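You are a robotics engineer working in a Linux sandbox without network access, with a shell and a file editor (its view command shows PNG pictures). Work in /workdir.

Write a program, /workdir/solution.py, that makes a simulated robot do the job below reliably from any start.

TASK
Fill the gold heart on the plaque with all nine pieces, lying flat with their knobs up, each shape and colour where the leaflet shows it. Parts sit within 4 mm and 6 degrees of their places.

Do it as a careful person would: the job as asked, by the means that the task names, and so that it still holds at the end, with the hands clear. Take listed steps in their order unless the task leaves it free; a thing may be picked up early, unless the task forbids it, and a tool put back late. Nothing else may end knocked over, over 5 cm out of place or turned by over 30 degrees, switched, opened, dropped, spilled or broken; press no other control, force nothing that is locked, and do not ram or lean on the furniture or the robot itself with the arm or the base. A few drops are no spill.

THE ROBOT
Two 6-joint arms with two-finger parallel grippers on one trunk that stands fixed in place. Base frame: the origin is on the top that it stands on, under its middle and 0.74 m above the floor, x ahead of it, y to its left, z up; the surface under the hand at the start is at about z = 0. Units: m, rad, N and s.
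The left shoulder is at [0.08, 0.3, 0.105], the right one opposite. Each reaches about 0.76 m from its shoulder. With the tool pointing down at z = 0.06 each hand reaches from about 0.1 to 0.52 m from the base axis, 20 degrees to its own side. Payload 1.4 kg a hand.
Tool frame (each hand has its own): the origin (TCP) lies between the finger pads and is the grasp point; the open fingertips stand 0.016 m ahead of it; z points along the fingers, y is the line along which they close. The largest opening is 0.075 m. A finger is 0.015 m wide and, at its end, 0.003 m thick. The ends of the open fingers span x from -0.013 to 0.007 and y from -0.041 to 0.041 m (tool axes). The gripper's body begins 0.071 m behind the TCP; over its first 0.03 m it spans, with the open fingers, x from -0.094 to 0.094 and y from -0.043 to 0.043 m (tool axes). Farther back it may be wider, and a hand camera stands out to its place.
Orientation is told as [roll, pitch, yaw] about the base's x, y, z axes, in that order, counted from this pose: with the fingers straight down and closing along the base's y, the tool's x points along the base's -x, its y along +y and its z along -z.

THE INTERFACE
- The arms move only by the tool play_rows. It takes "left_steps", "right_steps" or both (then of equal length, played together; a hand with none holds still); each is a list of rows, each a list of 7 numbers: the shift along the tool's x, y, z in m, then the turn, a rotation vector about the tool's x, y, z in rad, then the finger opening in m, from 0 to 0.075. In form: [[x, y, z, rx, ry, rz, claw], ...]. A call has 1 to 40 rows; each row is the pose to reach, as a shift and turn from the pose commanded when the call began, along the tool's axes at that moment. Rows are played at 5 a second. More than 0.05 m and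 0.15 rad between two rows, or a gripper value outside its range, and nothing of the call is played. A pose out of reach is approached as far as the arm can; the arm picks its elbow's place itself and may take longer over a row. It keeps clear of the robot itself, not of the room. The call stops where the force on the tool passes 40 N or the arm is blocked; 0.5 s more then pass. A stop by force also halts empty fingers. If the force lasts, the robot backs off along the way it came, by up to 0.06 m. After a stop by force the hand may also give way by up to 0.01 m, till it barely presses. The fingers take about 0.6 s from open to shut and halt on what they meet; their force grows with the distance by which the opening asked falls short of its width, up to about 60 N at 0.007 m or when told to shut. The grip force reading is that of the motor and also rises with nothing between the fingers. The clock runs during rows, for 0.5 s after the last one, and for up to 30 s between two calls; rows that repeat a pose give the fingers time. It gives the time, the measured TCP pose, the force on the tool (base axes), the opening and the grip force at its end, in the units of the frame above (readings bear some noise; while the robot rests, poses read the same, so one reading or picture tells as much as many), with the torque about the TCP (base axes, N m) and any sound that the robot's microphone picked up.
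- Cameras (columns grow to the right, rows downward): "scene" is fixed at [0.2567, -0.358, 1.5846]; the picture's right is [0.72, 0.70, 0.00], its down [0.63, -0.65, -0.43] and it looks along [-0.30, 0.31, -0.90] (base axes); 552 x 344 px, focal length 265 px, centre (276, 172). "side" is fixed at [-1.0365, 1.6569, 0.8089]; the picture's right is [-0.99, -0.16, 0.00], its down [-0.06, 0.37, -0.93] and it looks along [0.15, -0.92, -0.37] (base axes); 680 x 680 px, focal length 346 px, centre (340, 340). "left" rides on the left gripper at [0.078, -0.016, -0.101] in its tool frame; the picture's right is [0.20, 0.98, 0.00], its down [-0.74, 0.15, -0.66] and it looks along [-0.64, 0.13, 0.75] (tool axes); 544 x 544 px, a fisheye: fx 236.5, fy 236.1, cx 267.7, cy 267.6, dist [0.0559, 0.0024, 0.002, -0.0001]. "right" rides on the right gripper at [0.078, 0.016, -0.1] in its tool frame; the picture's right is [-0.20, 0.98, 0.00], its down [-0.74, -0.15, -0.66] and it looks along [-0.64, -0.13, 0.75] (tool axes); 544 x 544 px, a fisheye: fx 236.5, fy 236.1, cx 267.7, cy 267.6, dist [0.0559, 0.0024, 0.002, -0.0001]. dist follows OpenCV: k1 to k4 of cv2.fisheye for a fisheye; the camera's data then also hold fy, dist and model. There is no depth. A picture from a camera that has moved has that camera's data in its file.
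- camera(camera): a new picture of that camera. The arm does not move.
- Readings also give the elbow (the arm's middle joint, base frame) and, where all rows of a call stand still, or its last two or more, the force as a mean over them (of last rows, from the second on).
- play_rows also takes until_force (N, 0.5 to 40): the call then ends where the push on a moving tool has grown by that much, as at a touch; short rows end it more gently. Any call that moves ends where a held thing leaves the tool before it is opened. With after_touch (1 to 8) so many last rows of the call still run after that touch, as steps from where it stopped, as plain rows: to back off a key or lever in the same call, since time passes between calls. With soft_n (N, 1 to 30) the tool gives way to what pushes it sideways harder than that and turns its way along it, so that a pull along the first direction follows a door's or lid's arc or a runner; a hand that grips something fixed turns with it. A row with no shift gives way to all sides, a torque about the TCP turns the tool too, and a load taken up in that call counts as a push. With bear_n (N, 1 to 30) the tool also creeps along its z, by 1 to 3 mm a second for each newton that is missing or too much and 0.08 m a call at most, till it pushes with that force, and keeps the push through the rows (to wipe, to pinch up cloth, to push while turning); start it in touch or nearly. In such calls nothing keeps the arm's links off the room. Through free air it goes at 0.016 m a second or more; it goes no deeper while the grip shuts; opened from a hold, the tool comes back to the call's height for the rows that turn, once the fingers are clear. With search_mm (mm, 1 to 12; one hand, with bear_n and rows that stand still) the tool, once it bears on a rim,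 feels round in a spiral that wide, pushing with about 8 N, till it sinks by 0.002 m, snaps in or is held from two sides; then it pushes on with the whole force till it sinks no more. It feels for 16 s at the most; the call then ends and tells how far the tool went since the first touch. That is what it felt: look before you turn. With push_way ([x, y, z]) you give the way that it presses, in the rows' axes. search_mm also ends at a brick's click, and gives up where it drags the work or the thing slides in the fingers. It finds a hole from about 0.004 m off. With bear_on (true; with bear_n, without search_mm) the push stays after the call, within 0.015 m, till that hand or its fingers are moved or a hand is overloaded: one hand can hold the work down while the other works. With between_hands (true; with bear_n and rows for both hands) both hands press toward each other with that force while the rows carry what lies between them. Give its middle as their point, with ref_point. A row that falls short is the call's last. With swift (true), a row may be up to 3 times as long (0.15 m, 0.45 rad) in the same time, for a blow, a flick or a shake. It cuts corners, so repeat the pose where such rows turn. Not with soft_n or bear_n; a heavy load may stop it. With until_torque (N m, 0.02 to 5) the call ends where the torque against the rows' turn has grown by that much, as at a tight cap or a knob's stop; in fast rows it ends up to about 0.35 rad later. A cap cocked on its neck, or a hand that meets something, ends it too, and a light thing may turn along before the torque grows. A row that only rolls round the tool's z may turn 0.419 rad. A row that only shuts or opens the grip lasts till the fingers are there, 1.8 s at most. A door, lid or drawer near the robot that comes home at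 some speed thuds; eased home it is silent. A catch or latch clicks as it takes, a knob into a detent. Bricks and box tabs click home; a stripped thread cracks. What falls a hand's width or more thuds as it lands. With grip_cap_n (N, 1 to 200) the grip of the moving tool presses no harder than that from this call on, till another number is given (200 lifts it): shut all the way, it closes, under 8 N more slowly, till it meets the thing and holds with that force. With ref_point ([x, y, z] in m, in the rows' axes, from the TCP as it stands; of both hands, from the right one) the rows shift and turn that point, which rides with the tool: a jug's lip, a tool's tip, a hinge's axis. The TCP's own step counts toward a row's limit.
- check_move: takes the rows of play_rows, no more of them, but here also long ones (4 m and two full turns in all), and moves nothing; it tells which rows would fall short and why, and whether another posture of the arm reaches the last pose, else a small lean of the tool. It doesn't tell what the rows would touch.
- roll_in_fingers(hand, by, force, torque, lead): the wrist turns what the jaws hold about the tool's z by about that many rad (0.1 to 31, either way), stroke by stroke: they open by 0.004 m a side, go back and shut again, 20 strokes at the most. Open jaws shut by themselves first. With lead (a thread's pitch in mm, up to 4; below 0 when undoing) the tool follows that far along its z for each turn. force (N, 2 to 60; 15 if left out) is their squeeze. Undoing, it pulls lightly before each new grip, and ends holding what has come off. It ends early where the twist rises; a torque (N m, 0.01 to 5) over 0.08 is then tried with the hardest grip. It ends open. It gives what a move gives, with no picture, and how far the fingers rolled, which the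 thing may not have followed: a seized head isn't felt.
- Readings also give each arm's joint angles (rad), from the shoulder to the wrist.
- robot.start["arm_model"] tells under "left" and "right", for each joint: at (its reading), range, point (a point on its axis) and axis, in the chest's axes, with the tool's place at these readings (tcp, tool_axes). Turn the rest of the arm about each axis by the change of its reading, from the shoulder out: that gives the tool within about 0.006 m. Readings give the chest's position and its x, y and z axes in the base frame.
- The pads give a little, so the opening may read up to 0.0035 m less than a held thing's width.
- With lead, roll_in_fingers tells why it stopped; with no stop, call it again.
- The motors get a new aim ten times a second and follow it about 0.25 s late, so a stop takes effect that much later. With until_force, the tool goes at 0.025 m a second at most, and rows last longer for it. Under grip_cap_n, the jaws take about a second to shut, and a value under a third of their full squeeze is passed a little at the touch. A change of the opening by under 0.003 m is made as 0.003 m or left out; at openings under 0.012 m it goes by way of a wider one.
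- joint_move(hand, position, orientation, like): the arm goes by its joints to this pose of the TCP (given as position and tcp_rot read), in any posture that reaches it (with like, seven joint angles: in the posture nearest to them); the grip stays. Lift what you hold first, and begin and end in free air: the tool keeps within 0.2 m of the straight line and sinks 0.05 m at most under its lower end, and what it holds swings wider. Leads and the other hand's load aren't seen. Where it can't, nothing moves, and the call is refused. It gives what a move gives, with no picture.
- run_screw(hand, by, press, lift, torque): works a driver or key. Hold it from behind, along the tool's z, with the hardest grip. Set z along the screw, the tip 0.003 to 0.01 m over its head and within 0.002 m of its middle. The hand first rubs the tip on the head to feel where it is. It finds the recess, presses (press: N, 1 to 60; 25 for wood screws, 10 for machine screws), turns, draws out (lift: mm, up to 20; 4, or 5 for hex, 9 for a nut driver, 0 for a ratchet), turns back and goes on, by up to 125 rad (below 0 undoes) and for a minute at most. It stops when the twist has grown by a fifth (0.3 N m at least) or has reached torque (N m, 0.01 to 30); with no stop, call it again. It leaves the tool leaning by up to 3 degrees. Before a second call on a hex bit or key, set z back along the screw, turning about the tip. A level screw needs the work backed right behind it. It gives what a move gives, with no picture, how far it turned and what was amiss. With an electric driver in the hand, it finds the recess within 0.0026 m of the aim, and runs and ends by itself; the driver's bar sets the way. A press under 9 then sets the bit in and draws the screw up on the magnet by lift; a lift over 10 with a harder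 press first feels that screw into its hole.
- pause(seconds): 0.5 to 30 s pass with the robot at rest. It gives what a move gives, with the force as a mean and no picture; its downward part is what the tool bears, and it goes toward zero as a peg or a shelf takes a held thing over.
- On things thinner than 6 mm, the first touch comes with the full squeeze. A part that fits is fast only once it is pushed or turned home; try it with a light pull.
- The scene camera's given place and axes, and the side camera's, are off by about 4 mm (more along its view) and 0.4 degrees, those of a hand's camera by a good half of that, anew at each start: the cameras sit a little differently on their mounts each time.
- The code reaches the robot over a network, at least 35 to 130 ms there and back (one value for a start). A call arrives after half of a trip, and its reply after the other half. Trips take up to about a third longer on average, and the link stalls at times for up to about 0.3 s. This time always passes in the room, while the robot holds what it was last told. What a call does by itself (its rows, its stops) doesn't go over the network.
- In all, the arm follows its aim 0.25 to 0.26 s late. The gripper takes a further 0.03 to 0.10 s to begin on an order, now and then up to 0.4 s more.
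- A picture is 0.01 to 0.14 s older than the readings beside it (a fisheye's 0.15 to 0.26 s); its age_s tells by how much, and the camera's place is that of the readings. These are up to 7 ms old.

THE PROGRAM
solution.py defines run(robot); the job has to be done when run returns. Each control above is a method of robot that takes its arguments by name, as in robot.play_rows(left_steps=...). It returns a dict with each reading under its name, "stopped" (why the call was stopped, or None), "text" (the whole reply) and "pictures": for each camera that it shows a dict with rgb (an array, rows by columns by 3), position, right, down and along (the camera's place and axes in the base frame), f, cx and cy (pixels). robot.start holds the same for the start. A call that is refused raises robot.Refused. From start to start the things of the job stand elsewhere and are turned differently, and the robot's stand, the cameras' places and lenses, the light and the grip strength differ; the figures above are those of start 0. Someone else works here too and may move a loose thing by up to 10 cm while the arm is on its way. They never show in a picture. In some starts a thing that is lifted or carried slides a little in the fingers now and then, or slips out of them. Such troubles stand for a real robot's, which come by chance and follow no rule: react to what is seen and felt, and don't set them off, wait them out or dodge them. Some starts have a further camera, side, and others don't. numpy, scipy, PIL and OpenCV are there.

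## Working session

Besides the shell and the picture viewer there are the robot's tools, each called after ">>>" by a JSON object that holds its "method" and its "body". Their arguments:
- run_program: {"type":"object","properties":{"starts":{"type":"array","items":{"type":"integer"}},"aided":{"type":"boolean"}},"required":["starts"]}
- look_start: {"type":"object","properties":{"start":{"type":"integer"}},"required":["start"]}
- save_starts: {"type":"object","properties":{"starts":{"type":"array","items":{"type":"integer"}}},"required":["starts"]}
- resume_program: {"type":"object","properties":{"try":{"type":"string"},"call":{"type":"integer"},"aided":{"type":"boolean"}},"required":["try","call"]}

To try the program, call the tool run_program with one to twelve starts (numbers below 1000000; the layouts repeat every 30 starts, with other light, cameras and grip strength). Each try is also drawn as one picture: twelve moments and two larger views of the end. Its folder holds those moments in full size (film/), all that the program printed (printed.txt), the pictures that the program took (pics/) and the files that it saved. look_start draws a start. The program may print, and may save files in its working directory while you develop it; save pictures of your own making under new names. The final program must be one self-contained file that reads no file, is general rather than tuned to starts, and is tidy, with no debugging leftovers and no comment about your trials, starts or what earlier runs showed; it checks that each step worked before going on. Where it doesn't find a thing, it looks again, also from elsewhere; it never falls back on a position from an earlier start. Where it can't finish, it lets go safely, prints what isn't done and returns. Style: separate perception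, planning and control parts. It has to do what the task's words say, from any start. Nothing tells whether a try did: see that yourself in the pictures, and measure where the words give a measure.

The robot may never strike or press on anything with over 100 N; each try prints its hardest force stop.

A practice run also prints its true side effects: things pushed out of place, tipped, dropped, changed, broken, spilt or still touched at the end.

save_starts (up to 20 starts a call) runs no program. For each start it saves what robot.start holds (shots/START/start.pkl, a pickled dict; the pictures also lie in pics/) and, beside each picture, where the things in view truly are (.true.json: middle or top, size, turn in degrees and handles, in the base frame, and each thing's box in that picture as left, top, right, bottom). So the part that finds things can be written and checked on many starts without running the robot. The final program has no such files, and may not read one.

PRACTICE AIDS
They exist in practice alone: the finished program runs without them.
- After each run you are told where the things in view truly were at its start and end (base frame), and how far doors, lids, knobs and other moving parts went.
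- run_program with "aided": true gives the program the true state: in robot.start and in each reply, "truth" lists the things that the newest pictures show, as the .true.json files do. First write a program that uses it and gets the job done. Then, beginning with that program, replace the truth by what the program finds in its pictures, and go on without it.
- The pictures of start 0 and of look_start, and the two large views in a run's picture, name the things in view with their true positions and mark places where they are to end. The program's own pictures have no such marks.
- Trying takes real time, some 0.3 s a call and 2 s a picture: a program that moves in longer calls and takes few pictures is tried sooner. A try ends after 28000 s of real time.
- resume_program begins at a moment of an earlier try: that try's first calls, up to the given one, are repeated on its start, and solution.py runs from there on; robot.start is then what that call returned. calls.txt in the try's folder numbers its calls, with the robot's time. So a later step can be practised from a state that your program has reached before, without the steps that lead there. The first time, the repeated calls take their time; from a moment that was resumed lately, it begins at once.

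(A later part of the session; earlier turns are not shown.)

```bash
cd /workdir; cat src/p2_perception.py
```

```text
# ======================================================================================
# Perception
# ======================================================================================

Fit = namedtuple('Fit', 'pose quality seen')
Marks = namedtuple('Marks', 'view points pixels normals weights counted')
AGAINST_SHADE = 0.25
WORKSPACE = np.array([(0.05, -0.62), (0.64, 0.66)])
LOOSELY = (0.02, 0.02, 0.012, 0.08, 0.08, 0.3)
LEVEL = (0.02, 0.02, 0.012, 0.012, 0.012, 0.3)
CLOSELY = (0.004, 0.004, 0.004, 0.04, 0.04, 0.06)
HELD_FAST = (0.002, 0.0004, 0.001, 0.006, 0.015, 0.05)
HELD_LOOSELY = (0.005, 0.0004, 0.005, 0.006, 0.2, 0.2)


def chroma(pixels):
    logs = np.log(np.maximum(pixels, 0) + 0.09)
    return logs[..., ::2] - logs[..., 1:2]


def off_colour(ratios, colour):
    """How far these log ratios lie from a colour's range."""
    offset, span = ratios - colour[..., 0, :], colour[..., 1, :] - colour[..., 0, :]
    along = np.clip((offset * span).sum(-1) / (span * span).sum(-1), 0, 1)
    return norm(offset - along[..., None] * span)


def mat_colour(picture):
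    """The colour of the mat, which is the bluest of the pale things under the hand."""
    pixels = picture['rgb'][30:230, 110:440].reshape(-1, 3).astype(np.float32)
    ratios = chroma(pixels)
    pale = (np.abs(ratios - (-0.05, 0.02)) < 0.2).all(1) & (pixels.max(1) < 250) & (pixels.min(1) > 80)
    if pale.sum() < 1500:
        return None
    blueness = ratios[pale, 1] - ratios[pale, 0]
    return np.median(pixels[pale][blueness > np.percentile(blueness, 90) - 0.1], 0)


class View:
    """A picture of a hand camera, balanced on the mat's colour, with the hand itself masked."""

    def __init__(self, picture, grey, tool, mount, opening):
        self.image = (picture['rgb'] / grey).astype(np.float32)
        self.chroma = chroma(cv2.GaussianBlur(self.image, (0, 0), 1.0))
        self.focal, self.centre = np.array([picture['f'], picture['fy']]), np.array([picture['cx'], picture['cy']])
        self.distortion = np.r_[picture['dist'][::-1], 1.0]
        self.tool, self.opening, self.camera = tool, opening, tool @ mount
        self.to_camera = inv(self.camera)
        self.hidden = np.ones(self.image.shape[:2], np.uint8)
        rows, columns = self.hidden.shape
        cv2.circle(self.hidden[3:-3, 3:-3], (columns // 2 - 3, rows // 2 - 3), int(0.505 * rows), 0, -1)
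        fingers = [finger_corners(opening, side) for side in (-1, 1)]
        parts = [np.r_[a, b] for sections in fingers for a, b in zip(sections, sections[1:])]
        body = np.array(list(product((-0.09, 0.012), (-0.052, 0.052), (-0.06, -0.16))))
        self.hidden = self.hiding(apply(tool, points) for points in parts + [body]).hidden
        self._seen, self._likeness = self.hidden == 0, {}

    def hiding(self, bodies):
        """The same view with these convex bodies masked too."""
        view = copy(self)
        view.hidden = self.hidden.copy()
        for points in bodies:
            hull = cv2.convexHull(np.round(self.project(points)).astype(np.int32))
            cv2.fillConvexPoly(view.hidden, hull, 1)
            cv2.polylines(view.hidden, [hull], True, 1, 3)
        return view

    def relative_to(self, frame):
        """The same view for points that are given in that frame."""
        view = copy(self)
        view.camera, view.to_camera = inv(frame) @ self.camera, self.to_camera @ frame
        return view

    def project(self, points):
        local = points @ self.to_camera[:3, :3].T + self.to_camera[:3, 3]
        radius = np.maximum(np.hypot(local[..., 0], local[..., 1]), 1e-9)
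        angle = np.minimum(np.arctan2(radius, local[..., 2]), 1.6)
        scale = angle * np.polyval(self.distortion, angle ** 2) / radius
        return local[..., :2] * scale[..., None] * self.focal + self.centre

    def ray(self, pixel):
        offset = (pixel - self.centre) / self.focal
        radius = angle = max(norm(offset), 1e-9)
        for _ in range(8):
            angle = radius / np.polyval(self.distortion, angle ** 2)
        return self.camera[:3, :3] @ np.r_[offset * np.sin(angle) / radius, np.cos(angle)]

    @staticmethod
    def sample(image, pixels, outside=0):
        pixels = pixels.astype(np.float32)
        flat = pixels.ndim == 2
        pixels = pixels[None] if flat else pixels
        values = cv2.remap(image, pixels[..., 0], pixels[..., 1], cv2.INTER_LINEAR, borderValue=outside)
        return values[0] if flat else values

    def likeness(self, colour):
        """Per pixel, from -0.5 to 0.5, how much it has that colour; 0 where the hand hides the room."""
        if colour not in self._likeness:
            width = 0.11 if colour == 'mat' else 0.19
            value = 1 / (1 + (off_colour(self.chroma, COLOURS[colour]) / width) ** 6) - 0.5
            self._likeness[colour] = (value * self._seen).astype(np.float32)
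        return self._likeness[colour]

    def shows(self, points):
        """For each point, whether it is not masked."""
        return self.sample(self.hidden, self.project(points), 1) == 0

    def across(self, points, tangents, outward):
        """Pixels of edge points, with the unit vectors that cross the edge outward in the picture."""
        pixels = self.project(points)
        along = self.project(points + 1e-4 * tangents) - pixels
        normals = along[:, ::-1] * (1, -1) / np.maximum(norm(along), 1e-12)[:, None]
        flipped = ((self.project(points + 1e-4 * outward) - pixels) * normals).sum(1) < 0
        return pixels, np.where(flipped[:, None], -normals, normals)

    def profiles(self, pixels, normals, steps):
        """Colours on lines across an edge, and their change from step to step."""
        grid = pixels[:, None] + steps[:, None] * normals[:, None]
        along = (normals[:, ::-1] * (1, -1))[:, None]
        colours = sum(self.sample(self.image, grid + k * along) for k in (-1.2, 0, 1.2)) / 3
        change = colours[:, 7:-5] - colours[:, 5:-7] + 0.7 * (colours[:, 8:-4] - colours[:, 4:-8])
        return grid, colours[:, 1:-11], change


def best_peaks(strength, merit, steps):
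    """For each profile, the place and merit of its best peak of strength."""
    peak = np.zeros(strength.shape, bool)
    peak[:, 1:-1] = (strength[:, 1:-1] >= strength[:, :-2]) & (strength[:, 1:-1] > strength[:, 2:])
    merit = merit * peak
    rows, best = np.arange(len(merit)), np.clip(merit.argmax(1), 1, len(steps) - 2)
    before, top, after = (strength[rows, best + k] for k in (-1, 0, 1))
    nudge = 0.25 * (before - after) / np.minimum(before - 2 * top + after, -1e-6)
    return steps[best] + np.clip(nudge, -0.25, 0.25), merit[rows, best]


def trace(view, edges, placed, reach, clear, creases=True):
    """Looks for each edge point within `reach` pixels of where the pose puts it.

    Where a wall stands `clear` of other things, the outline is taken from the change of hue, which
    shading doesn't disturb, and the wall's upper edge is a second mark. Elsewhere that edge is the only one.
    """
    rotation, feet = placed[:3, :3], edges.points - edges.drop[:, None] * Z
    tops, normals = view.across(apply(placed, edges.points), np.cross(Z, edges.normals) @ rotation.T,
                                edges.normals @ rotation.T)
    wall = ((view.project(apply(placed, feet)) - tops) * normals).sum(1)
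    clear = np.broadcast_to(clear, wall.shape)
    index = np.r_[np.arange(len(wall)), np.flatnonzero(clear & (wall > max(3, reach)) & creases)]
    first, wall, clear, normals = np.arange(len(index)) < len(wall), wall[index], clear[index], normals[index]
    points = np.where((first & clear & (wall > 0))[:, None], feet[index], edges.points[index])
    pixels, steps = view.project(apply(placed, points)), np.arange(-reach - 3, reach + 3.01, 0.5)
    grid, inner, change = view.profiles(pixels, normals, steps)
    free = view.sample(view.hidden, grid, 1) == 0
    alike = np.exp(-0.5 * (off_colour(chroma(inner), edges.colour[index, None]) / 0.12) ** 2)
    own = (inner * alike[..., None] ** 4).sum(1, keepdims=True) + 1e-9
    whole, hue = norm(change), norm(np.cross(change, own)) / norm(own)
    by_hue = first & clear & (wall > -0.5) & (wall < reach + 2)
    strength = np.where(by_hue[:, None], 1.6 * hue, whole)
    contrast = strength / (norm(inner) + 0.3)
    merit = np.minimum(contrast, 0.25) * (contrast > 0.05) * free[:, 6:-6] * free[:, 2:-10]
    merit *= alike * np.exp(-0.5 * (steps[6:-6] / reach) ** 2)
    into_shade = np.where((wall[:, None] < 1.5) | (change.sum(2) < 0), 1, AGAINST_SHADE)
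    merit *= np.where(clear[:, None], first[:, None] | (hue < 0.25 * whole), into_shade)
    offsets, merit = best_peaks(strength, merit, steps[6:-6])
    weights = (merit > 0.015) * np.where(~first | ~clear & (wall > 0.2) & (wall < 2.5), 0.3, 1.0)
    middle = len(steps) // 2
    return Marks(view, points, pixels + offsets[:, None] * normals, normals, weights,
                 first & free[:, middle] & free[:, middle - 4])


def misses_of(traces, placed):
    return np.concatenate([((marks.view.project(apply(placed, marks.points)) - marks.pixels) * marks.normals).sum(-1)
                           for marks in traces], -1)


def align(traces, placed, prior, spread, noise, frame=np.eye(4)):
    """Moves a pose till its points lie on the marks. `spread` is the prior's doubt along the axes of a frame on it."""
    stiffness, back = 1 / np.square(spread), inv(frame)
    nudges = frame @ np.array([np.eye(4)] + [twist(1e-5 * e) for e in np.eye(6)]) @ back
    weights = np.concatenate([marks.weights for marks in traces])
    for step in range(4):
        misses = misses_of(traces, placed @ nudges)
        slope = (misses[1:] - misses[0]) / 1e-5
        scale = max(0.5, noise / (3 + step))
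        weighted = slope * weights / (1 + (misses[0] / scale) ** 2) ** 2 / scale ** 2
        pull = weighted @ misses[0] + stiffness * untwist(back @ inv(prior) @ placed @ frame)
        placed = placed @ frame @ twist(-np.linalg.solve(weighted @ slope.T + np.diag(stiffness), pull)) @ back
    return placed


def hit_counts(traces, placed, tolerance=0.8):
    """How many of the marks that should show lie on the model, and how many should show."""
    weights, counted = joined([(marks.weights, marks.counted) for marks in traces])
    return ((np.abs(misses_of(traces, placed)) < tolerance) & (weights > 0) & counted).sum(), max(counted.sum(), 1)


def refine(views, piece, guess, spread, reaches, clear=True, frame=np.eye(4)):
    """Fits a piece to the pictures, given a guess that is `spread` uncertain."""
    placed = guess
    for reach in reaches:
        plates = [trace(view.hiding([apply(placed, KNOB)]), piece.edges, placed, reach, clear) for view in views]
        knobs = [trace(view, KNOB_EDGES, placed, reach, True, False) for view in views]
        placed = align(plates + knobs, placed, guess, spread, reach, frame)
    hits, shown = hit_counts(plates, placed, 0.8 if np.all(clear) else 1.2)
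    return Fit(placed, hits / shown, hits / len(piece.edges.points) / len(views))


def match(view, thing, plane, reach, step, yaws):
    """The score and pose of the best match of the thing's colour patch within `reach` on a plane."""
    inner = int(thing.radius / step) + 4
    outer = inner + int(reach / step)
    axis = np.arange(-outer, outer + 1) * step
    grid = np.stack(np.broadcast_arrays(axis, axis[:, None], 0.7 * PLATE), -1)
    top = view.sample(view.likeness(thing.colour), view.project(grid @ plane[:3, :3].T + plane[:3, 3]))
    best = (-1.0, plane)
    for yaw in yaws:
        kernel = np.zeros((2 * inner + 1,) * 2, np.float32)
        for points, sign in ((thing.inside, 1), (thing.outside, -1)):
            cells = np.round(points @ turn(2, yaw)[:2, :2].T / step).astype(int) + inner
            np.add.at(kernel, (cells[:, 1], cells[:, 0]), sign / len(points))
        _, score, _, cell = cv2.minMaxLoc(cv2.matchTemplate(top, kernel, cv2.TM_CCORR))
        if score > best[0]:
            best = (score, plane @ planar(*((np.array(cell) + inner - outer) * step), 0, yaw))
    return best


def all_yaws(thing, step=0.13):
    period = 2 * np.pi / thing.symmetry
    return np.linspace(0, period, int(period / step), endpoint=False)


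def plaque_edges(placed_pieces):
    """The plaque's edges, less the stretches of the rim that pieces (posed in its frame) lie against."""
    keep = np.ones(len(PLAQUE.edges.points), bool)
    for piece, placed in placed_pieces.items():
        keep &= piece.distance(apply(inv(placed), PLAQUE.edges.points)) > 0.006
    return Edges(*(column[keep] for column in PLAQUE.edges))


def find_plaque(view, expected, contents):
    """The plaque's pose: near where it is expected, else anywhere in the picture."""
    def searches():
        if expected is not None:
            yield expected
            yield match(view, PLAQUE, expected, 0.03, 0.002, (-0.08, 0, 0.08))[1]
        yield match(view, PLAQUE, shift(0.35, 0.05, FLOOR), 0.36, 0.004, all_yaws(PLAQUE, 0.1))[1]

    edges = plaque_edges(contents)
    for guess in searches():
        placed, masked = guess, view.hiding(apply(guess @ content, KNOB) for content in contents.values())
        for reach in (12, 8, 5, 3, 2):
            traces = [trace(masked, edges, placed, reach, False)]
            placed = align(traces, placed, guess, LOOSELY, reach)
        hits, shown = hit_counts(traces, placed)
        if hits > max(0.6 * shown, 0.25 * len(edges.points)) and tilt_of(placed) < 0.2:
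            return placed
    return None


def knob_shows(view, piece, placed):
    """Whether bare wood, not the piece's colour or the mat, shows where the knob's top should be."""
    top = apply(placed, KNOB[KNOB[:, 2] > PLATE] * (0.55, 0.55, 1))
    free = view.shows(top)
    if free.sum() < 4:
        return True
    seen = view.sample(view.chroma, view.project(top))[free]
    wood = off_colour(seen, COLOURS['wood'])
    return ((wood < off_colour(seen, COLOURS[piece.colour])) & (wood < 0.3)).mean() > 0.6


def patch_agreement(view, piece, placed):
    """From -1 to 1, how well the piece's colour fills its outline in the picture and ends there."""
    view = view.hiding([apply(placed, KNOB)])
    inside = at_height(np.r_[piece.inside, 0.6 * piece.inside], PLATE)
    groups = [apply(placed, points) for points in (inside, at_height(piece.outside, 0), at_height(piece.outside, PLATE))]
    filled, low, high = (view.sample(view.likeness(piece.colour), view.project(points)) > 0 for points in groups)
    within, around = view.shows(groups[0]), view.shows(groups[1]) & view.shows(groups[2])
    return filled[within].mean() - (low & high)[around].mean() if within.any() and around.any() else -1.0


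def patches(view, piece, plaque):
    """Places where patches of the piece's colour and of about its size lie, with the height of what is under them."""
    count, _, stats, centres = cv2.connectedComponentsWithStats((view.likeness(piece.colour) > 0).astype(np.uint8))
    for area, centre in zip(stats[1:count, cv2.CC_STAT_AREA], centres[1:count]):
        ray = view.ray(centre)
        if area < 40 or ray[2] > -0.45:
            continue
        for height in (FLOOR + PLATE / 2, MAT_TOP):
            distance = (height + PLATE - view.camera[2, 3]) / ray[2]
            point = view.camera[:3, 3] + distance * ray
            if plaque is not None and np.abs(apply(inv(plaque), point[None])[0, :2]).max() < PLAQUE_HALF:
                break
        share = area * (distance / view.focal[0]) ** 2 / -ray[2] / piece.area
        if 0.25 < share < 4 and (WORKSPACE[0] < point[:2]).all() and (point[:2] < WORKSPACE[1]).all():
            yield shift(point[0], point[1], height)


def refit(view, scene, piece, guess, spread, reaches):
    """Fits a piece that lies among the things of the scene."""
    if scene.plaque is None or scene.plaque_gap(guess[None, :3, 3])[0] > 0.02:
        return refine([view], piece, guess, spread, reaches)
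    on_plaque = inv(scene.plaque) @ guess
    clear = scene.clear_walls(piece, levelled(on_plaque, 0) if on_plaque[2, 3] < RIM else on_plaque)
    knobs = [apply(scene.plaque @ placed, KNOB) for other, placed in scene.seated.items() if other is not piece]
    return refine([view.hiding(knobs)], piece, guess, spread, reaches, clear)


def find_piece(view, scene, piece, expected=None):
    """The fit of a piece that lies knob up, level or leaning: where expected, else anywhere in the picture."""
    def fits(guesses, share, spread=LOOSELY):
        rough = [refit(view, scene, piece, guess, spread, (7, 5, 3)) for guess in guesses]
        fine = [refit(view, scene, piece, fit.pose, spread, (3, 2)) for fit in rough if fit.quality > 0.4]
        fine = [fit._replace(quality=fit.quality * patch_agreement(view, piece, fit.pose)) for fit in fine]
        return [fit for fit in fine if fit.quality > (0.9 if on_namesake(fit.pose) else 0.62) and fit.seen > share
                and -0.012 < fit.pose[2, 3] < 0.05 and knob_shows(view, piece, fit.pose)]

    def on_namesake(placed):
        return any(other.colour == piece.colour and norm(theirs[:2, 3] - placed[:2, 3]) < 0.035
                   for other, theirs in scene.others(piece).items())

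    def leaning(spot):
        planes = [spot @ turn(2, way) @ turn(0, lean) @ turn(2, -way) for lean in (0.25, 0.5)
                  for way in np.arange(8) * np.pi / 4]
        matches = sorted((match(view, piece, plane, 0.02, 0.002, all_yaws(piece)) for plane in planes),
                         key=lambda m: -m[0])
        return [placed for _, placed in matches[:6]]

    def near(guess, share):
        return fits([levelled(guess, guess[2, 3])], share, LEVEL) + fits([guess], share)

    found = near(expected, 0.4) if expected is not None else []
    if not any(fit.quality > 0.85 for fit in found):
        for spot in patches(view, piece, scene.plaque):
            score, guess = match(view, piece, spot, 0.025, 0.0015, all_yaws(piece))
            if score > 0.35:
                level = near(guess, 0.55)
                found += level if any(fit.quality > 0.85 for fit in level) else level + fits(leaning(spot), 0.62)
    return max(found, key=lambda fit: fit.quality - 0.35 * tilt_of(fit.pose), default=None)


def between_pads(grip):
    """The nearest grip that has the knob flat between the pads, and in it a frame on the knob with y along theirs."""
    axis = grip[:3, 2] * (1, 0, 1) / np.hypot(grip[0, 2], grip[2, 2])
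    frame = pose(np.c_[np.cross(Y, axis), Y, axis], apply(grip, 0.7 * KNOB_TOP * Z[None])[0] * (1, 0, 1))
    local = shift(0, 0, 0.7 * KNOB_TOP) @ turn(2, yaw_of(inv(grip) @ frame))
    return frame @ inv(local), local


def find_held(view, piece, grip):
    """The fit of the piece that hangs in the fingers, or None. Of like fits, the one nearest to that grip wins."""
    grip, frame = between_pads(grip)
    expected, yaws = view.tool @ grip, np.arange(-5, 6) * 0.1

    def guesses():
        yield expected, HELD_FAST
        yield expected @ turn(2, yaw_of(inv(expected) @ match(view, piece, expected, 0.003, 0.0015, yaws)[1])), HELD_FAST
        for pitch in (0, -0.25, 0.25, -0.5, 0.5):
            matched = match(view, piece, expected @ frame @ turn(1, pitch) @ inv(frame), 0.012, 0.0015, yaws)[1]
            yield view.tool @ between_pads(inv(view.tool) @ matched)[0], HELD_LOOSELY

    best, best_merit = None, 0.0
    for guess, spread in guesses():
        fit = refine([view], piece, guess, spread, (6, 4, 3, 2, 2), frame=between_pads(inv(view.tool) @ guess)[1])
        hits, shown = hit_counts([trace(view, KNOB_EDGES, fit.pose, 2, True, False)], fit.pose)
        change = inv(expected @ frame) @ fit.pose @ frame
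        merit = fit.quality + 0.3 * hits / shown - 0.7 * tilt_of(change) - 30 * norm(change[:3, 3])
        if fit.seen > 0.3 and fit.quality > 0.65 and merit > best_merit:
            best, best_merit = fit, merit
        if best and best.quality > 0.88 and spread is HELD_FAST:
            break
    return best


def outline_shift(view, piece, before, after):
    """By how many pixels the outline that shows lies elsewhere for the second pose."""
    marks = trace(view, piece.edges, before, 2, True, False)
    change = misses_of([marks], after) - misses_of([marks], before)
    return norm(change[marks.counted]) / np.sqrt(max(marks.counted.sum(), 1))


def in_plain_view(view, piece, placed):
    sight = placed[:3, 3] - view.camera[:3, 3]
    return norm(sight) < 0.3 and sight[2] < -0.6 * norm(sight) and view.shows(apply(placed, piece.body * 1.2)).mean() > 0.95


def at_rest(placed):
    """A measured pose, set level if it is nearly so."""
    return levelled(placed, placed[2, 3]) if tilt_of(placed) < 0.06 else placed


def find_mat(views):
    """The middle of the mat, which lies square to the robot, or None."""
    step = 0.004
    xs, ys = np.arange(0.0, 0.72, step), np.arange(-0.66, 0.72, step)
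    grid = np.stack(np.broadcast_arrays(xs, ys[:, None], MAT_TOP), -1)
    top = np.zeros(grid.shape[:2], np.float32)
    for view in views:
        steep = norm(grid[..., :2] - view.camera[:2, 3]) < 1.8 * view.camera[2, 3]
        top += steep * view.sample(view.likeness('mat'), view.project(grid))
    size = np.round(2 * MAT_HALF[::-1] / step).astype(int)
    scores = cv2.matchTemplate(np.sign(top) + 0.3, np.ones(size, np.float32), cv2.TM_CCORR)
    _, score, _, cell = cv2.minMaxLoc(scores)
    return np.array([xs[cell[0]], ys[cell[1]]]) + MAT_HALF - step / 2 if score > 0.3 * size.prod() else None


def find_fingers(view):
    """How far the open fingers stand from where the view's mount puts them, in the tool frame."""
    points, tangents, outward = [], [], []
    t = np.linspace(0.15, 0.85, 6)[:, None]
    for side in (-1, 1):
        corners = finger_corners(view.opening, side)
        runs = [(corners[k, c], corners[k + 1, c], way * side * Y) for k in range(3) for c, way in ((1, 1), (3, -1))]
        for start, end, way in runs + [(0.7 * corners[0, 0] + 0.3 * corners[0, 1], corners[0, 1], Z)]:
            points.append(start + t * (end - start))
            tangents += [(end - start) / norm(end - start)] * len(t)
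            outward += [way] * len(t)
    points, rotation, placed = np.concatenate(points), view.tool[:3, :3], view.tool
    for reach in (12, 8, 5, 3, 2):
        pixels, normals = view.across(apply(placed, points), tangents @ rotation.T, outward @ rotation.T)
        steps = np.arange(-reach - 3, reach + 3.01, 0.5)
        _, inner, change = view.profiles(pixels, normals, steps)
        strength = change.sum(2)
        merit = strength * (inner.mean(2) < 0.65) * (off_colour(chroma(inner), COLOURS['white']) < 0.3)
        offsets, merit = best_peaks(strength, merit, steps[6:-6])
        marks = Marks(view, points, pixels + offsets[:, None] * normals, normals, merit > 0.15, merit > -np.inf)
        placed = align([marks], placed, view.tool, (0.004,) * 3 + (1e-4,) * 3, reach)
    hits, shown = hit_counts([marks], placed)
    return untwist(inv(view.tool) @ placed)[:3] if hits > 0.55 * shown else None


def update_plaque(scene, view):
    """Gives the plaque's pose as this view has it, or None."""
    plaque = find_plaque(view, scene.plaque, scene.seated)
    if plaque is not None:
        scene.plaque = levelled(plaque, FLOOR)
    return plaque


def update_loose(scene, view, pieces):
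    """Notes the pieces that show, and forgets those that are no longer where they were."""
    for piece in pieces:
        if piece not in scene.seated:
            known = piece in scene.loose
            near = known and in_plain_view(view, piece, scene.loose[piece])
            fit = find_piece(view, scene, piece, scene.loose[piece] if near else None)
            if fit and (near or not known or fit.quality > 0.85 and in_plain_view(view, piece, fit.pose)):
                scene.loose[piece] = at_rest(fit.pose)
            elif near:
                scene.forget(piece)


def measure_in_heart(views, scene, piece):
    """The fit of a seated piece in several views, all relative to the plaque."""
    knobs = [apply(placed, KNOB) for other, placed in scene.seated.items() if other is not piece]
    views, placed = [view.hiding(knobs) for view in views], scene.seated[piece]
    clear = scene.clear_walls(piece, placed)
    fits = [refine(views, piece, placed, LOOSELY, reaches, clear) for reaches in ((4, 3, 2, 2), (9, 7, 5, 3, 2, 2))]
    return max(fits, key=lambda fit: fit.seen)
```

```bash
cd /workdir; cat src/p3_planning.py src/p4_control.py
```

```text
# ======================================================================================
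# Planning
# ======================================================================================

Transfer = namedtuple('Transfer', 'side grasp spot cost')
AZIMUTH, SHOULDER, ELBOW, PITCH, SWING, ROLL = range(6)
LEAST_SLACK, LEAST_ELBOW = 0.04, 0.25
PAD = np.array([-0.001, 0.0, 0.008])    # the point between the pads that goes on the knob's axis
TIP_GAP = 0.003                         # between the fingertips and the plate
PICK_OPENING, RELEASE_OPENING = 0.028, 0.022
ENTRY_TILT, ENTRY_PLAY = 0.17, 0.0035   # of a piece that enters the heart corner first
CARRY_HEIGHT = 0.062                    # of a piece's underside
# Balls on the left hand (centre, radius) that the upper arm's axis has to stay out of.
HAND_BALLS = np.array([(0.077, -0.017, -0.121, 0.065), (-0.051, 0, -0.069, 0.11), (0, -0.054, -0.058, 0.058),
                       (0, 0.054, -0.058, 0.058), (0, -0.037, 0, 0.055), (0, 0.037, 0, 0.055)])
GRASP_YAWS, GRASP_LEANS = np.radians(np.arange(0, 360, 15)), np.radians([-32, -24, -16, -8, 0, 10, 20])


class Kinematics:
    """One arm. Its joints count from a pose with all links upright and the tool along them."""

    def __init__(self, start, side):
        model, real = start['arm_model'][side], [0, 1, 3, 4, 5, 6]
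        points, axes = np.array(model['point'])[real] + start['chest position'], np.array(model['axis'])[real]
        tool = pose(np.array(model['tool_axes']).T, np.add(model['tcp'], start['chest position']))
        wrist = points[4] + axes[4] * ((points[3] - points[4]) @ axes[4])
        self.base = points[0, :2]
        self.shoulder = norm(points[1, :2] - self.base), points[1, 2]
        self.links = norm(np.diff([*points[1:4], wrist], axis=0))
        self.hand = shift(*-apply(inv(tool), wrist[None])[0])
        joints = self.joints(tool)
        spins = self.jacobian(joints, tool)[3:].T @ tool[:3, :3].T
        ends = np.array(model['range'])[real] - np.array(model['at'])[real, None]
        self.low, self.high = np.sort(joints[:, None] + np.sign((spins * axes).sum(1))[:, None] * ends).T

    def upper_arm(self, joints):
        shoulder = planar(*self.base, 0, joints[..., AZIMUTH]) @ shift(self.shoulder[0], 0, self.shoulder[1])
        return shoulder @ turn(1, joints[..., SHOULDER])

    def tool(self, joints):
        result = self.upper_arm(joints)
        for link, axis, joint in zip(self.links, (1, 1, 0), (ELBOW, PITCH, SWING)):
            result = result @ shift(0, 0, link) @ turn(axis, joints[..., joint])
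        return result @ turn(2, joints[..., ROLL]) @ self.hand

    def joints(self, tool):
        """The joints for a tool pose or an array of them; beyond the reach, the elbow comes out straight."""
        wrist = tool @ inv(self.hand)
        offset = wrist[..., :2, 3] - self.base
        azimuth = np.arctan2(offset[..., 1], offset[..., 0])
        r = turn(2, -azimuth) @ wrist
        pitch = np.arctan2(r[..., 0, 2], r[..., 2, 2]) % (2 * np.pi)
        upper, fore, last = self.links
        out = norm(offset) - self.shoulder[0] - last * np.sin(pitch)
        up = wrist[..., 2, 3] - self.shoulder[1] - last * np.cos(pitch)
        elbow = np.arccos(np.clip((out ** 2 + up ** 2 - upper ** 2 - fore ** 2) / (2 * upper * fore), -1, 1))
        shoulder = np.arctan2(out, up) - np.arctan2(fore * np.sin(elbow), upper + fore * np.cos(elbow))
        return np.stack([azimuth, shoulder, elbow, pitch - shoulder - elbow,
                         -np.arcsin(np.clip(r[..., 1, 2], -1, 1)), np.arctan2(r[..., 1, 0], r[..., 1, 1])], -1)

    def jacobian(self, joints, frame):
        """How a frame that rides with the tool moves, in its own axes, for each joint."""
        grip = inv(self.tool(joints)) @ frame
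        return np.array([untwist(inv(frame) @ t @ grip) for t in self.tool(joints + 1e-5 * np.eye(6))]).T / 1e-5

    def loads(self, joints):
        """Each joint's friction against its usual one: the shoulder's grows with the arm's lever."""
        lever = np.sin(np.cumsum(joints[..., SHOULDER:PITCH], -1)) @ self.links[:2]
        return np.where(np.arange(6) == SHOULDER, np.maximum(lever / 0.4, 0.4)[..., None], 1.0)

    def slack(self, joints):
        """How far the joints are from the nearest end of a range."""
        return np.minimum(np.minimum(joints - self.low, self.high - joints).min(-1), joints[..., ELBOW] - LEAST_ELBOW)

    def own_gap(self, joints):
        """How near the hand comes to the upper arm."""
        centres = HAND_BALLS[:, :3] * (1, np.sign(self.base[1]), 1)
        local = apply(inv(self.upper_arm(joints)) @ self.tool(joints), centres)
        return (norm(local - np.clip(local[..., 2:], 0, self.links[0]) * Z) - HAND_BALLS[:, 3]).min(-1)

    def sweep(self, start, end, t):
        """Tool poses between two sets of joints: the wrist swings round the base, and what is level stays so."""
        ends = np.array([start, end])
        tools = self.tool(ends)
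        radius = norm((tools @ inv(self.hand))[:, :2, 3] - self.base)
        headings = ends[:, AZIMUTH] - ends[:, ROLL]
        first, last = turn(2, -headings) @ tools
        lean = Rotation.from_matrix(first[:3, :3].T @ last[:3, :3]).as_rotvec()
        azimuth, radius, heading, height = (a + t * (b - a) for a, b in
                                            (ends[:, AZIMUTH], radius, headings, tools[:, 2, 3]))
        result = turn(2, heading)
        result[:, :3, :3] = result[:, :3, :3] @ first[:3, :3] @ Rotation.from_rotvec(t[:, None] * lean).as_matrix()
        result[:, :2, 3] = self.base + radius[:, None] * np.c_[np.cos(azimuth), np.sin(azimuth)]
        result = result @ self.hand
        result[:, 2, 3] = height
        return result


def grasp_pose(yaw, lean):
    """The tool's pose in a piece's frame, holding the knob."""
    tips = FINGER[0, 1:3] - PAD[0]
    depth = (FINGER[0, 0] - PAD[2]) * np.cos(lean) + np.maximum(*(-x * np.sin(lean) for x in tips))
    return turn(2, yaw) @ shift(0, 0, PLATE + TIP_GAP + depth) @ turn(1, lean) @ TOOL_DOWN @ shift(*-PAD)


def raised(tool, height):
    return shift(0, 0, height) @ tool


def stand_gap(arm, points):
    """For each set of points, how near it comes to the arms' feet or to the trunk."""
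    feet = np.maximum(points[..., 0] - arm.kinematics.base[0] - 0.05, points[..., 2] - 0.08)
    return np.minimum(feet, norm(points[..., :2]) - 0.07).min(-1)


def tipped(corner, forward, height, tilt):
    """A piece's pose against its place, with that corner so far forward and up, and the rest tilted up behind it."""
    return corner.frame @ shift(forward, 0, height) @ turn(1, tilt) @ inv(corner.frame)


def pose_costs(arm, scene, piece, placed, grasps, opening=PICK_OPENING):
    """How awkward it is for an arm to hold a piece there with each grasp; infinite where it can't."""
    tools = placed @ grasps
    joints = arm.joints_for(tools)
    lifted = arm.joints_for(raised(tools, np.maximum(CARRY_HEIGHT - placed[..., 2, 3], 0.02)))
    slack = np.minimum(arm.kinematics.slack(joints), arm.kinematics.slack(lifted))
    fits = slack > LEAST_SLACK
    costs = np.full(fits.shape, np.inf)
    if fits.any():
        points = apply(tools[fits], hand_points(opening))
        room = np.minimum(scene.clearance(points, piece), scene.leaflet_gap(points).min(-1) - 0.006)
        own = np.min([arm.kinematics.own_gap(q[fits]) for q in (joints, lifted)] + [stand_gap(arm, points)], 0)
        room = np.minimum(room, 0.25 * (own - 0.008))
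        strains = [np.maximum(1.0 - joints[fits][:, ELBOW], 0) / 0.5, tilt_of(tools[fits] @ TOOL_DOWN) / 0.4,
                   np.maximum(0.007 - room, 0) / 0.003, np.maximum(0.25 - slack[fits], 0) / 0.1,
                   joints[fits][:, ROLL] / 2.2]
        costs[fits] = np.where(room > 0, np.square(strains).sum(0), np.inf)
    return costs


def seating_costs(arm, scene, piece, grasps, corner):
    """The same for putting a piece into the heart with that corner first."""
    slot = scene.plaque @ piece.slot
    entry = slot @ tipped(corner, -corner.mitre * ENTRY_PLAY, RIM / 2, ENTRY_TILT)
    return (1.5 * pose_costs(arm, scene, piece, slot, grasps, RELEASE_OPENING)
            + 0.7 * pose_costs(arm, scene, piece, entry, grasps, 2 * KNOB_RADIUS))


def same_looks(piece):
    return turn(2, 2 * np.pi * np.arange(piece.symmetry) / piece.symmetry)


def plan_transfer(arms, scene, piece, shunned=()):
    """The next move of a loose piece: into the heart (spot None), or to a spot from where that is easier."""
    start = scene.loose[piece]
    grasps = grasp_pose(GRASP_YAWS[:, None], GRASP_LEANS)
    picks = {side: pose_costs(arm, scene, piece, start, grasps) for side, arm in arms.items()}
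    for side, tool in shunned:
        moves = inv(tool) @ start @ grasps
        picks[side] += 5 * ((norm(moves[..., :3, 3]) < 0.03) & (np.trace(moves, axis1=-2, axis2=-1) > 3.85))
    places = {side: seating_costs(arm, scene, piece, same_looks(piece)[:, None, None] @ grasps, piece.corners[0]).min(0)
              for side, arm in arms.items()}

    def best(side, costs, spot):
        index = np.unravel_index(costs.argmin(), costs.shape)
        return Transfer(side, grasps[index], spot, costs[index])

    plans = [best(side, picks[side] + places[side], None) for side in arms]
    detour = 4.0
    if min(plan.cost for plan in plans) > detour + min(costs.min() for costs in places.values()):
        count = len(GRASP_YAWS)
        turned = (np.arange(count)[:, None] + np.arange(count)) % count
        spots = scene.free_spots(piece)
        rests = {side: pose_costs(arm, scene, piece, shift(*spots.T)[:, None, None], grasps)[:, turned]
                 for side, arm in arms.items()}
        onward = np.min([(rests[side] + places[side]).min((2, 3)) for side in arms], 0)
        distance = norm(spots[:, :2] - scene.plaque[:2, 3])[:, None]
        onward = np.minimum(onward, 40 + 40 * distance) + 3 * distance + detour
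        for side in arms if len(spots) else ():
            totals = (rests[side] + picks[side]).min((2, 3)) + onward
            spot, yaw = np.unravel_index(totals.argmin(), totals.shape)
            plans.append(best(side, rests[side][spot, yaw] + picks[side] + onward[spot, yaw],
                              planar(*spots[spot], GRASP_YAWS[yaw])))
    plan = min(plans, key=lambda plan: plan.cost)
    return plan if np.isfinite(plan.cost) else None


def nearest_rest(arm, scene):
    """The nearest pose on the mat in which an arm can lay its piece down, or None."""
    here = arm.carried()
    spots = shift(*scene.free_spots(arm.piece).T)[:, None] @ turn(2, GRASP_YAWS)
    costs = pose_costs(arm, scene, arm.piece, spots, inv(arm.grip)) + 10 * norm(spots[..., :2, 3] - here[:2, 3])
    return spots[np.unravel_index(costs.argmin(), costs.shape)] if np.isfinite(costs).any() else None


def overview(arm, outward):
    """A high tool pose near the arm's foot that looks over the table, turned that far toward the arm's own side."""
    azimuth = outward * np.sign(arm.kinematics.base[1])
    return planar(*arm.kinematics.base, 0, azimuth) @ shift(0.26, 0, 0.2) @ turn(1, -0.5) @ TOOL_DOWN


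def viewpoint(arm, scene, target, distance, heading=0.0):
    """A tool pose whose camera sees the target clear of the fingers, as steeply as the arm allows; or None."""
    outward = np.subtract(target[:2], arm.kinematics.base)
    bearing = np.arctan2(outward[1], outward[0])
    leans, turns = np.meshgrid(np.arange(0, 0.75, 0.05), heading * np.linspace(1, 0, 5))
    tools = turn(2, bearing) @ turn(1, -leans.ravel()) @ turn(2, turns.ravel()) @ TOOL_DOWN
    sight = tools[:, :3, :3] @ np.array([-np.sin(0.25), 0, np.cos(0.25)])
    tools = shift(*(target - distance * sight).T) @ tools @ shift(*-arm.mount[:3, 3])
    points = apply(tools, hand_points(OPEN))
    joints = arm.joints_for(tools)
    fits = (arm.kinematics.slack(joints) > 0.08) & (joints[:, ELBOW] > 0.6) & (points[..., 2].min(1) > 0.065)
    fits &= (scene.leaflet_gap(points).min(1) > 0.03) & (stand_gap(arm, points) > 0.02)
    fits &= arm.kinematics.own_gap(joints) > 0.03
    return tools[fits.argmax()] if fits.any() else None


def calibrate(arms, sightings):
    """Sets the arms' joint zeros so that all sightings show one level plaque at its known height."""
    def misses(x):
        plaque = inv(planar(x[12], x[13], FLOOR, x[14]))
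        zeros = dict(zip(arms, x[:12].reshape(2, 6)))
        poses = [plaque @ arms[side].kinematics.tool(joints + zeros[side]) @ seen for side, joints, seen in sightings]
        noise = (0.002, 0.002, 0.001, 0.004, 0.004, 0.01)
        return np.concatenate([untwist(placed) / noise for placed in poses] + [x[:12] / 0.035])

    side, joints, seen = sightings[-1]
    last = arms[side].kinematics.tool(joints) @ seen
    x = np.r_[np.zeros(12), last[:2, 3], yaw_of(last)]
    for loss in ('soft_l1', 'cauchy'):
        x = least_squares(misses, x, loss=loss, f_scale=2.0, x_scale=0.01).x
    for arm, zeros in zip(arms.values(), x[:12].reshape(2, 6)):
        arm.zeros = zeros


# ======================================================================================
# Control
# ======================================================================================

Shot = namedtuple('Shot', 'picture joints opening')
FRICTION = np.array([0.0055, 0.024, 0.014, 0.011, 0.011, 0.011])     # by how much each joint trails its command
BACK_OFF = np.array([0.007, -0.018, -0.014, 0.014, 0.012, 0.016])


class Halted(Exception):
    """An arm did not play all its rows."""


class Arm:
    """Moves an arm so that its joints, and not just their commands, end where they should."""

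    def __init__(self, robot, side, scene):
        self.robot, self.side, self.scene = robot, side, scene
        self.kinematics = Kinematics(robot.start, side)
        self._read(robot.start)
        self.command, self.opening = self.joints, OPEN
        self.zeros = np.zeros(6)
        self.lag = np.c_[np.zeros(6), FRICTION]     # per joint: steady offset and friction
        self.lag_doubt = np.square(FRICTION)[:, None, None] * np.diag([0.16, 0.015])
        picture = robot.start['pictures'][side]
        axes = Rotation.from_matrix(np.array([picture['right'], picture['down'], picture['along']]).T).as_matrix()
        self.mount = inv(self.tool()) @ pose(axes, picture['position'])
        self.grey = mat_colour(picture)
        self.piece = None                           # what it holds
        self.grip = self.first_grip = None          # that piece's pose in the tool frame, now and when taken

    def _read(self, reply):
        rotation = Rotation.from_euler('xyz', reply[self.side + '_tcp_rot']).as_matrix()
        self.joints = self.kinematics.joints(pose(rotation, reply[self.side + '_position']) @ TOOL_DOWN)
        self.width = reply[self.side + '_gripper_width']

    def tool(self, joints=None):
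        return self.kinematics.tool((self.joints if joints is None else joints) + self.zeros)

    def joints_for(self, tool):
        return self.kinematics.joints(tool) - self.zeros

    def carried(self, joints=None):
        return self.tool(joints) @ self.grip

    def outline(self):
        """Points on the hand and its load, in the tool frame."""
        points = hand_points(self.opening)
        return np.r_[points, apply(self.grip, self.piece.body)] if self.piece else points

    def shoot(self):
        shot = Shot(self.robot.camera(camera=self.side)['pictures'][self.side], self.joints, self.width)
        if self.grey is None:
            self.grey = mat_colour(shot.picture)
        return shot

    def view(self, shot=None):
        shot = shot or self.shoot()
        grey = np.full(3, 170.0) if self.grey is None else self.grey
        return View(shot.picture, grey, self.tool(shot.joints), self.mount, shot.opening)

    def _play(self, commands):
        steps = []
        for start, end in zip([self.command, *commands], commands):
            move = untwist(inv(self.kinematics.tool(start)) @ self.kinematics.tool(end))
            count = int(max(norm(move[:3]) / 0.04, norm(move[3:]) / 0.135, np.abs(end - start).max() / 0.25)) + 1
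            steps += list(np.linspace(start, end, count + 1)[1:])
        for first in range(0, len(steps), 40):
            batch = np.array(steps[first:first + 40])
            moves = inv(self.kinematics.tool(self.command)) @ self.kinematics.tool(batch)
            rows = [[*untwist(move).tolist(), self.opening] for move in moves]
            reply = self.robot.play_rows(**{self.side + '_steps': rows})
            self._read(reply)
            self.command = batch[-1]
            trouble = reply['stopped'] or next((reply[key] for key in reply if 'out of reach' in key), None)
            if trouble:
                self.command = self.joints - self.lag[:, 0]
                self.lag_doubt[:, 0, 0] += np.square(0.3 * FRICTION)
                raise Halted(f'{self.side} arm: {trouble}')

    def follow(self, path, free=True):
        """Leads each moving joint by its friction. In free air, it learns from where the joints came to rest."""
        path = np.array(path)
        steps = np.diff(np.r_[[self.joints], path], axis=0)
        ways = np.clip(steps / 0.0003, -1, 1)
        commands = path + self.kinematics.loads(path) * (ways * self.lag[:, 1] - self.lag[:, 0])
        commands = np.clip(commands, self.kinematics.low + 0.01, self.kinematics.high - 0.01)
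        commands[:, ELBOW] = np.maximum(commands[:, ELBOW], 0.1)
        start = self.joints
        self._play([*commands, commands[-1], commands[-1]])
        self.lag_doubt += (np.square(FRICTION)[:, None, None] * np.diag([0.05, 0.002])
                           * min(norm(self.joints - start) + 0.02, 1))
        if free:
            last_run = np.abs((steps * np.cumprod((ways * ways[-1] > 0)[::-1], 0)[::-1]).sum(0))
            for joint in np.flatnonzero((last_run > 0.7 * FRICTION) & (np.abs(ways[-1]) == 1)):
                self._learn(joint, ways[-1, joint])

    def _learn(self, joint, way):
        effect, doubt = np.array([1, -way]) * self.kinematics.loads(self.joints)[joint], self.lag_doubt[joint]
        gain = doubt @ effect / (effect @ doubt @ effect + (0.3 * FRICTION[joint]) ** 2)
        self.lag[joint] += gain * (self.joints[joint] - self.command[joint] - effect @ self.lag[joint])
        self.lag[joint, 1] = np.clip(self.lag[joint, 1], 0.7 * FRICTION[joint], 1.5 * FRICTION[joint])
        doubt -= np.outer(gain, effect @ doubt)

    def _leg(self, start, end, pace):
        """Joints along the way from one pose to the next, kept off the leaflet and the upper arm."""
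        def lack(gaps):
            return np.maximum(np.minimum(0.03, min(gaps[0], gaps[-1]) + 0.2 * np.minimum(t, 1 - t)) - gaps, 0)

        tools = self.kinematics.tool(np.array([start, end]))
        span = max(norm(tools[1, :3, 3] - tools[0, :3, 3]) / pace, np.abs(end - start).max() / (4 * pace))
        t = np.linspace(0, 1, int(span) + 3)
        tools = self.kinematics.sweep(start + self.zeros, end + self.zeros, t + 0.4 * t * (1 - t) * (2 * t - 1))
        tools = shift(-1.2 * lack(self.scene.leaflet_gap(apply(tools, self.outline())).min(1)), 0, 0) @ tools
        joints = self.joints_for(tools)
        return list(self.stretched(joints, 1.3 * lack(self.kinematics.own_gap(joints)))[1:])

    def stretched(self, joints, distance):
        """The joints with the tool that much farther from the arm's foot."""
        azimuth = joints[..., AZIMUTH]
        return self.joints_for(shift(distance * np.cos(azimuth), distance * np.sin(azimuth), 0) @ self.tool(joints))

    def glide(self, tools, pace=0.008, free=True):
        """Goes through these tool poses at `pace` metres a row."""
        ends = [self.joints] + [self.joints_for(tool) for tool in tools]
        self.follow([q for start, end in zip(ends, ends[1:]) for q in self._leg(start, end, pace)], free)

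    def travel(self, goal):
        """Rises till the hand and its load clear all knobs, and crosses to the goal; an empty hand opens up there."""
        def cleared(tool):
            lowest = apply(tool, self.outline())[:, 2].min()
            return raised(tool, max(CARRY_HEIGHT - lowest, 0))

        if not self.piece and self.opening < OPEN:
            self.glide([raised(cleared(self.tool()), 0.004)], 0.012)
            self.opening = OPEN
        stops = [self.tool(), cleared(self.tool()), cleared(goal)]
        stops = [stop for last, stop in zip(stops, stops[1:]) if np.abs(stop - last).max() > 0.004]
        if stops and np.abs(stops[-1] - goal).max() <= 0.004:
            stops.pop()
        self.glide(stops + [goal], 0.025)

    def make_room(self):
        """Takes the hand away from the upper arm, if it is close to it."""
        lack = 0.04 - self.kinematics.own_gap(self.joints)
        if lack > 0:
            self.glide([raised(self.tool(self.stretched(self.joints, 1.3 * lack)), 0.02)])

    def settle(self, goal):
        """Backs the joints off and brings them to the goal, always from the same side."""
        self.follow([(self.joints + goal + BACK_OFF) / 2] + [goal + share * BACK_OFF for share in (1, 0.66, 0.33, 0)])

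    def shoulder_arc(self, joints, height):
        """The joints after the shoulder alone has raised the tool by that much."""
        result = joints.copy()
        goal = self.tool(joints)[2, 3] + height
        for _ in range(3):
            position = self.tool(result)[:3, 3]
            lever = norm(position[:2] - self.kinematics.base) - self.kinematics.shoulder[0]
            result[SHOULDER] += (position[2] - goal) / lever
        return result

    def dip(self, height, rows):
        """Raises or lowers the tool with the shoulder alone, which keeps it truest to its line."""
        self.follow(np.linspace(self.joints, self.shoulder_arc(self.joints, height), rows + 1)[1:], free=False)

    def set_fingers(self, opening):
        """Relaxes the joints where they stand, and opens or shuts the fingers."""
        self.opening = opening
        self.follow([self.joints] * 3, free=False)

    def holds_knob(self):
        return 2 * KNOB_RADIUS - 0.005 < self.width < 2 * KNOB_RADIUS + 0.003 and self.opening == 0
```

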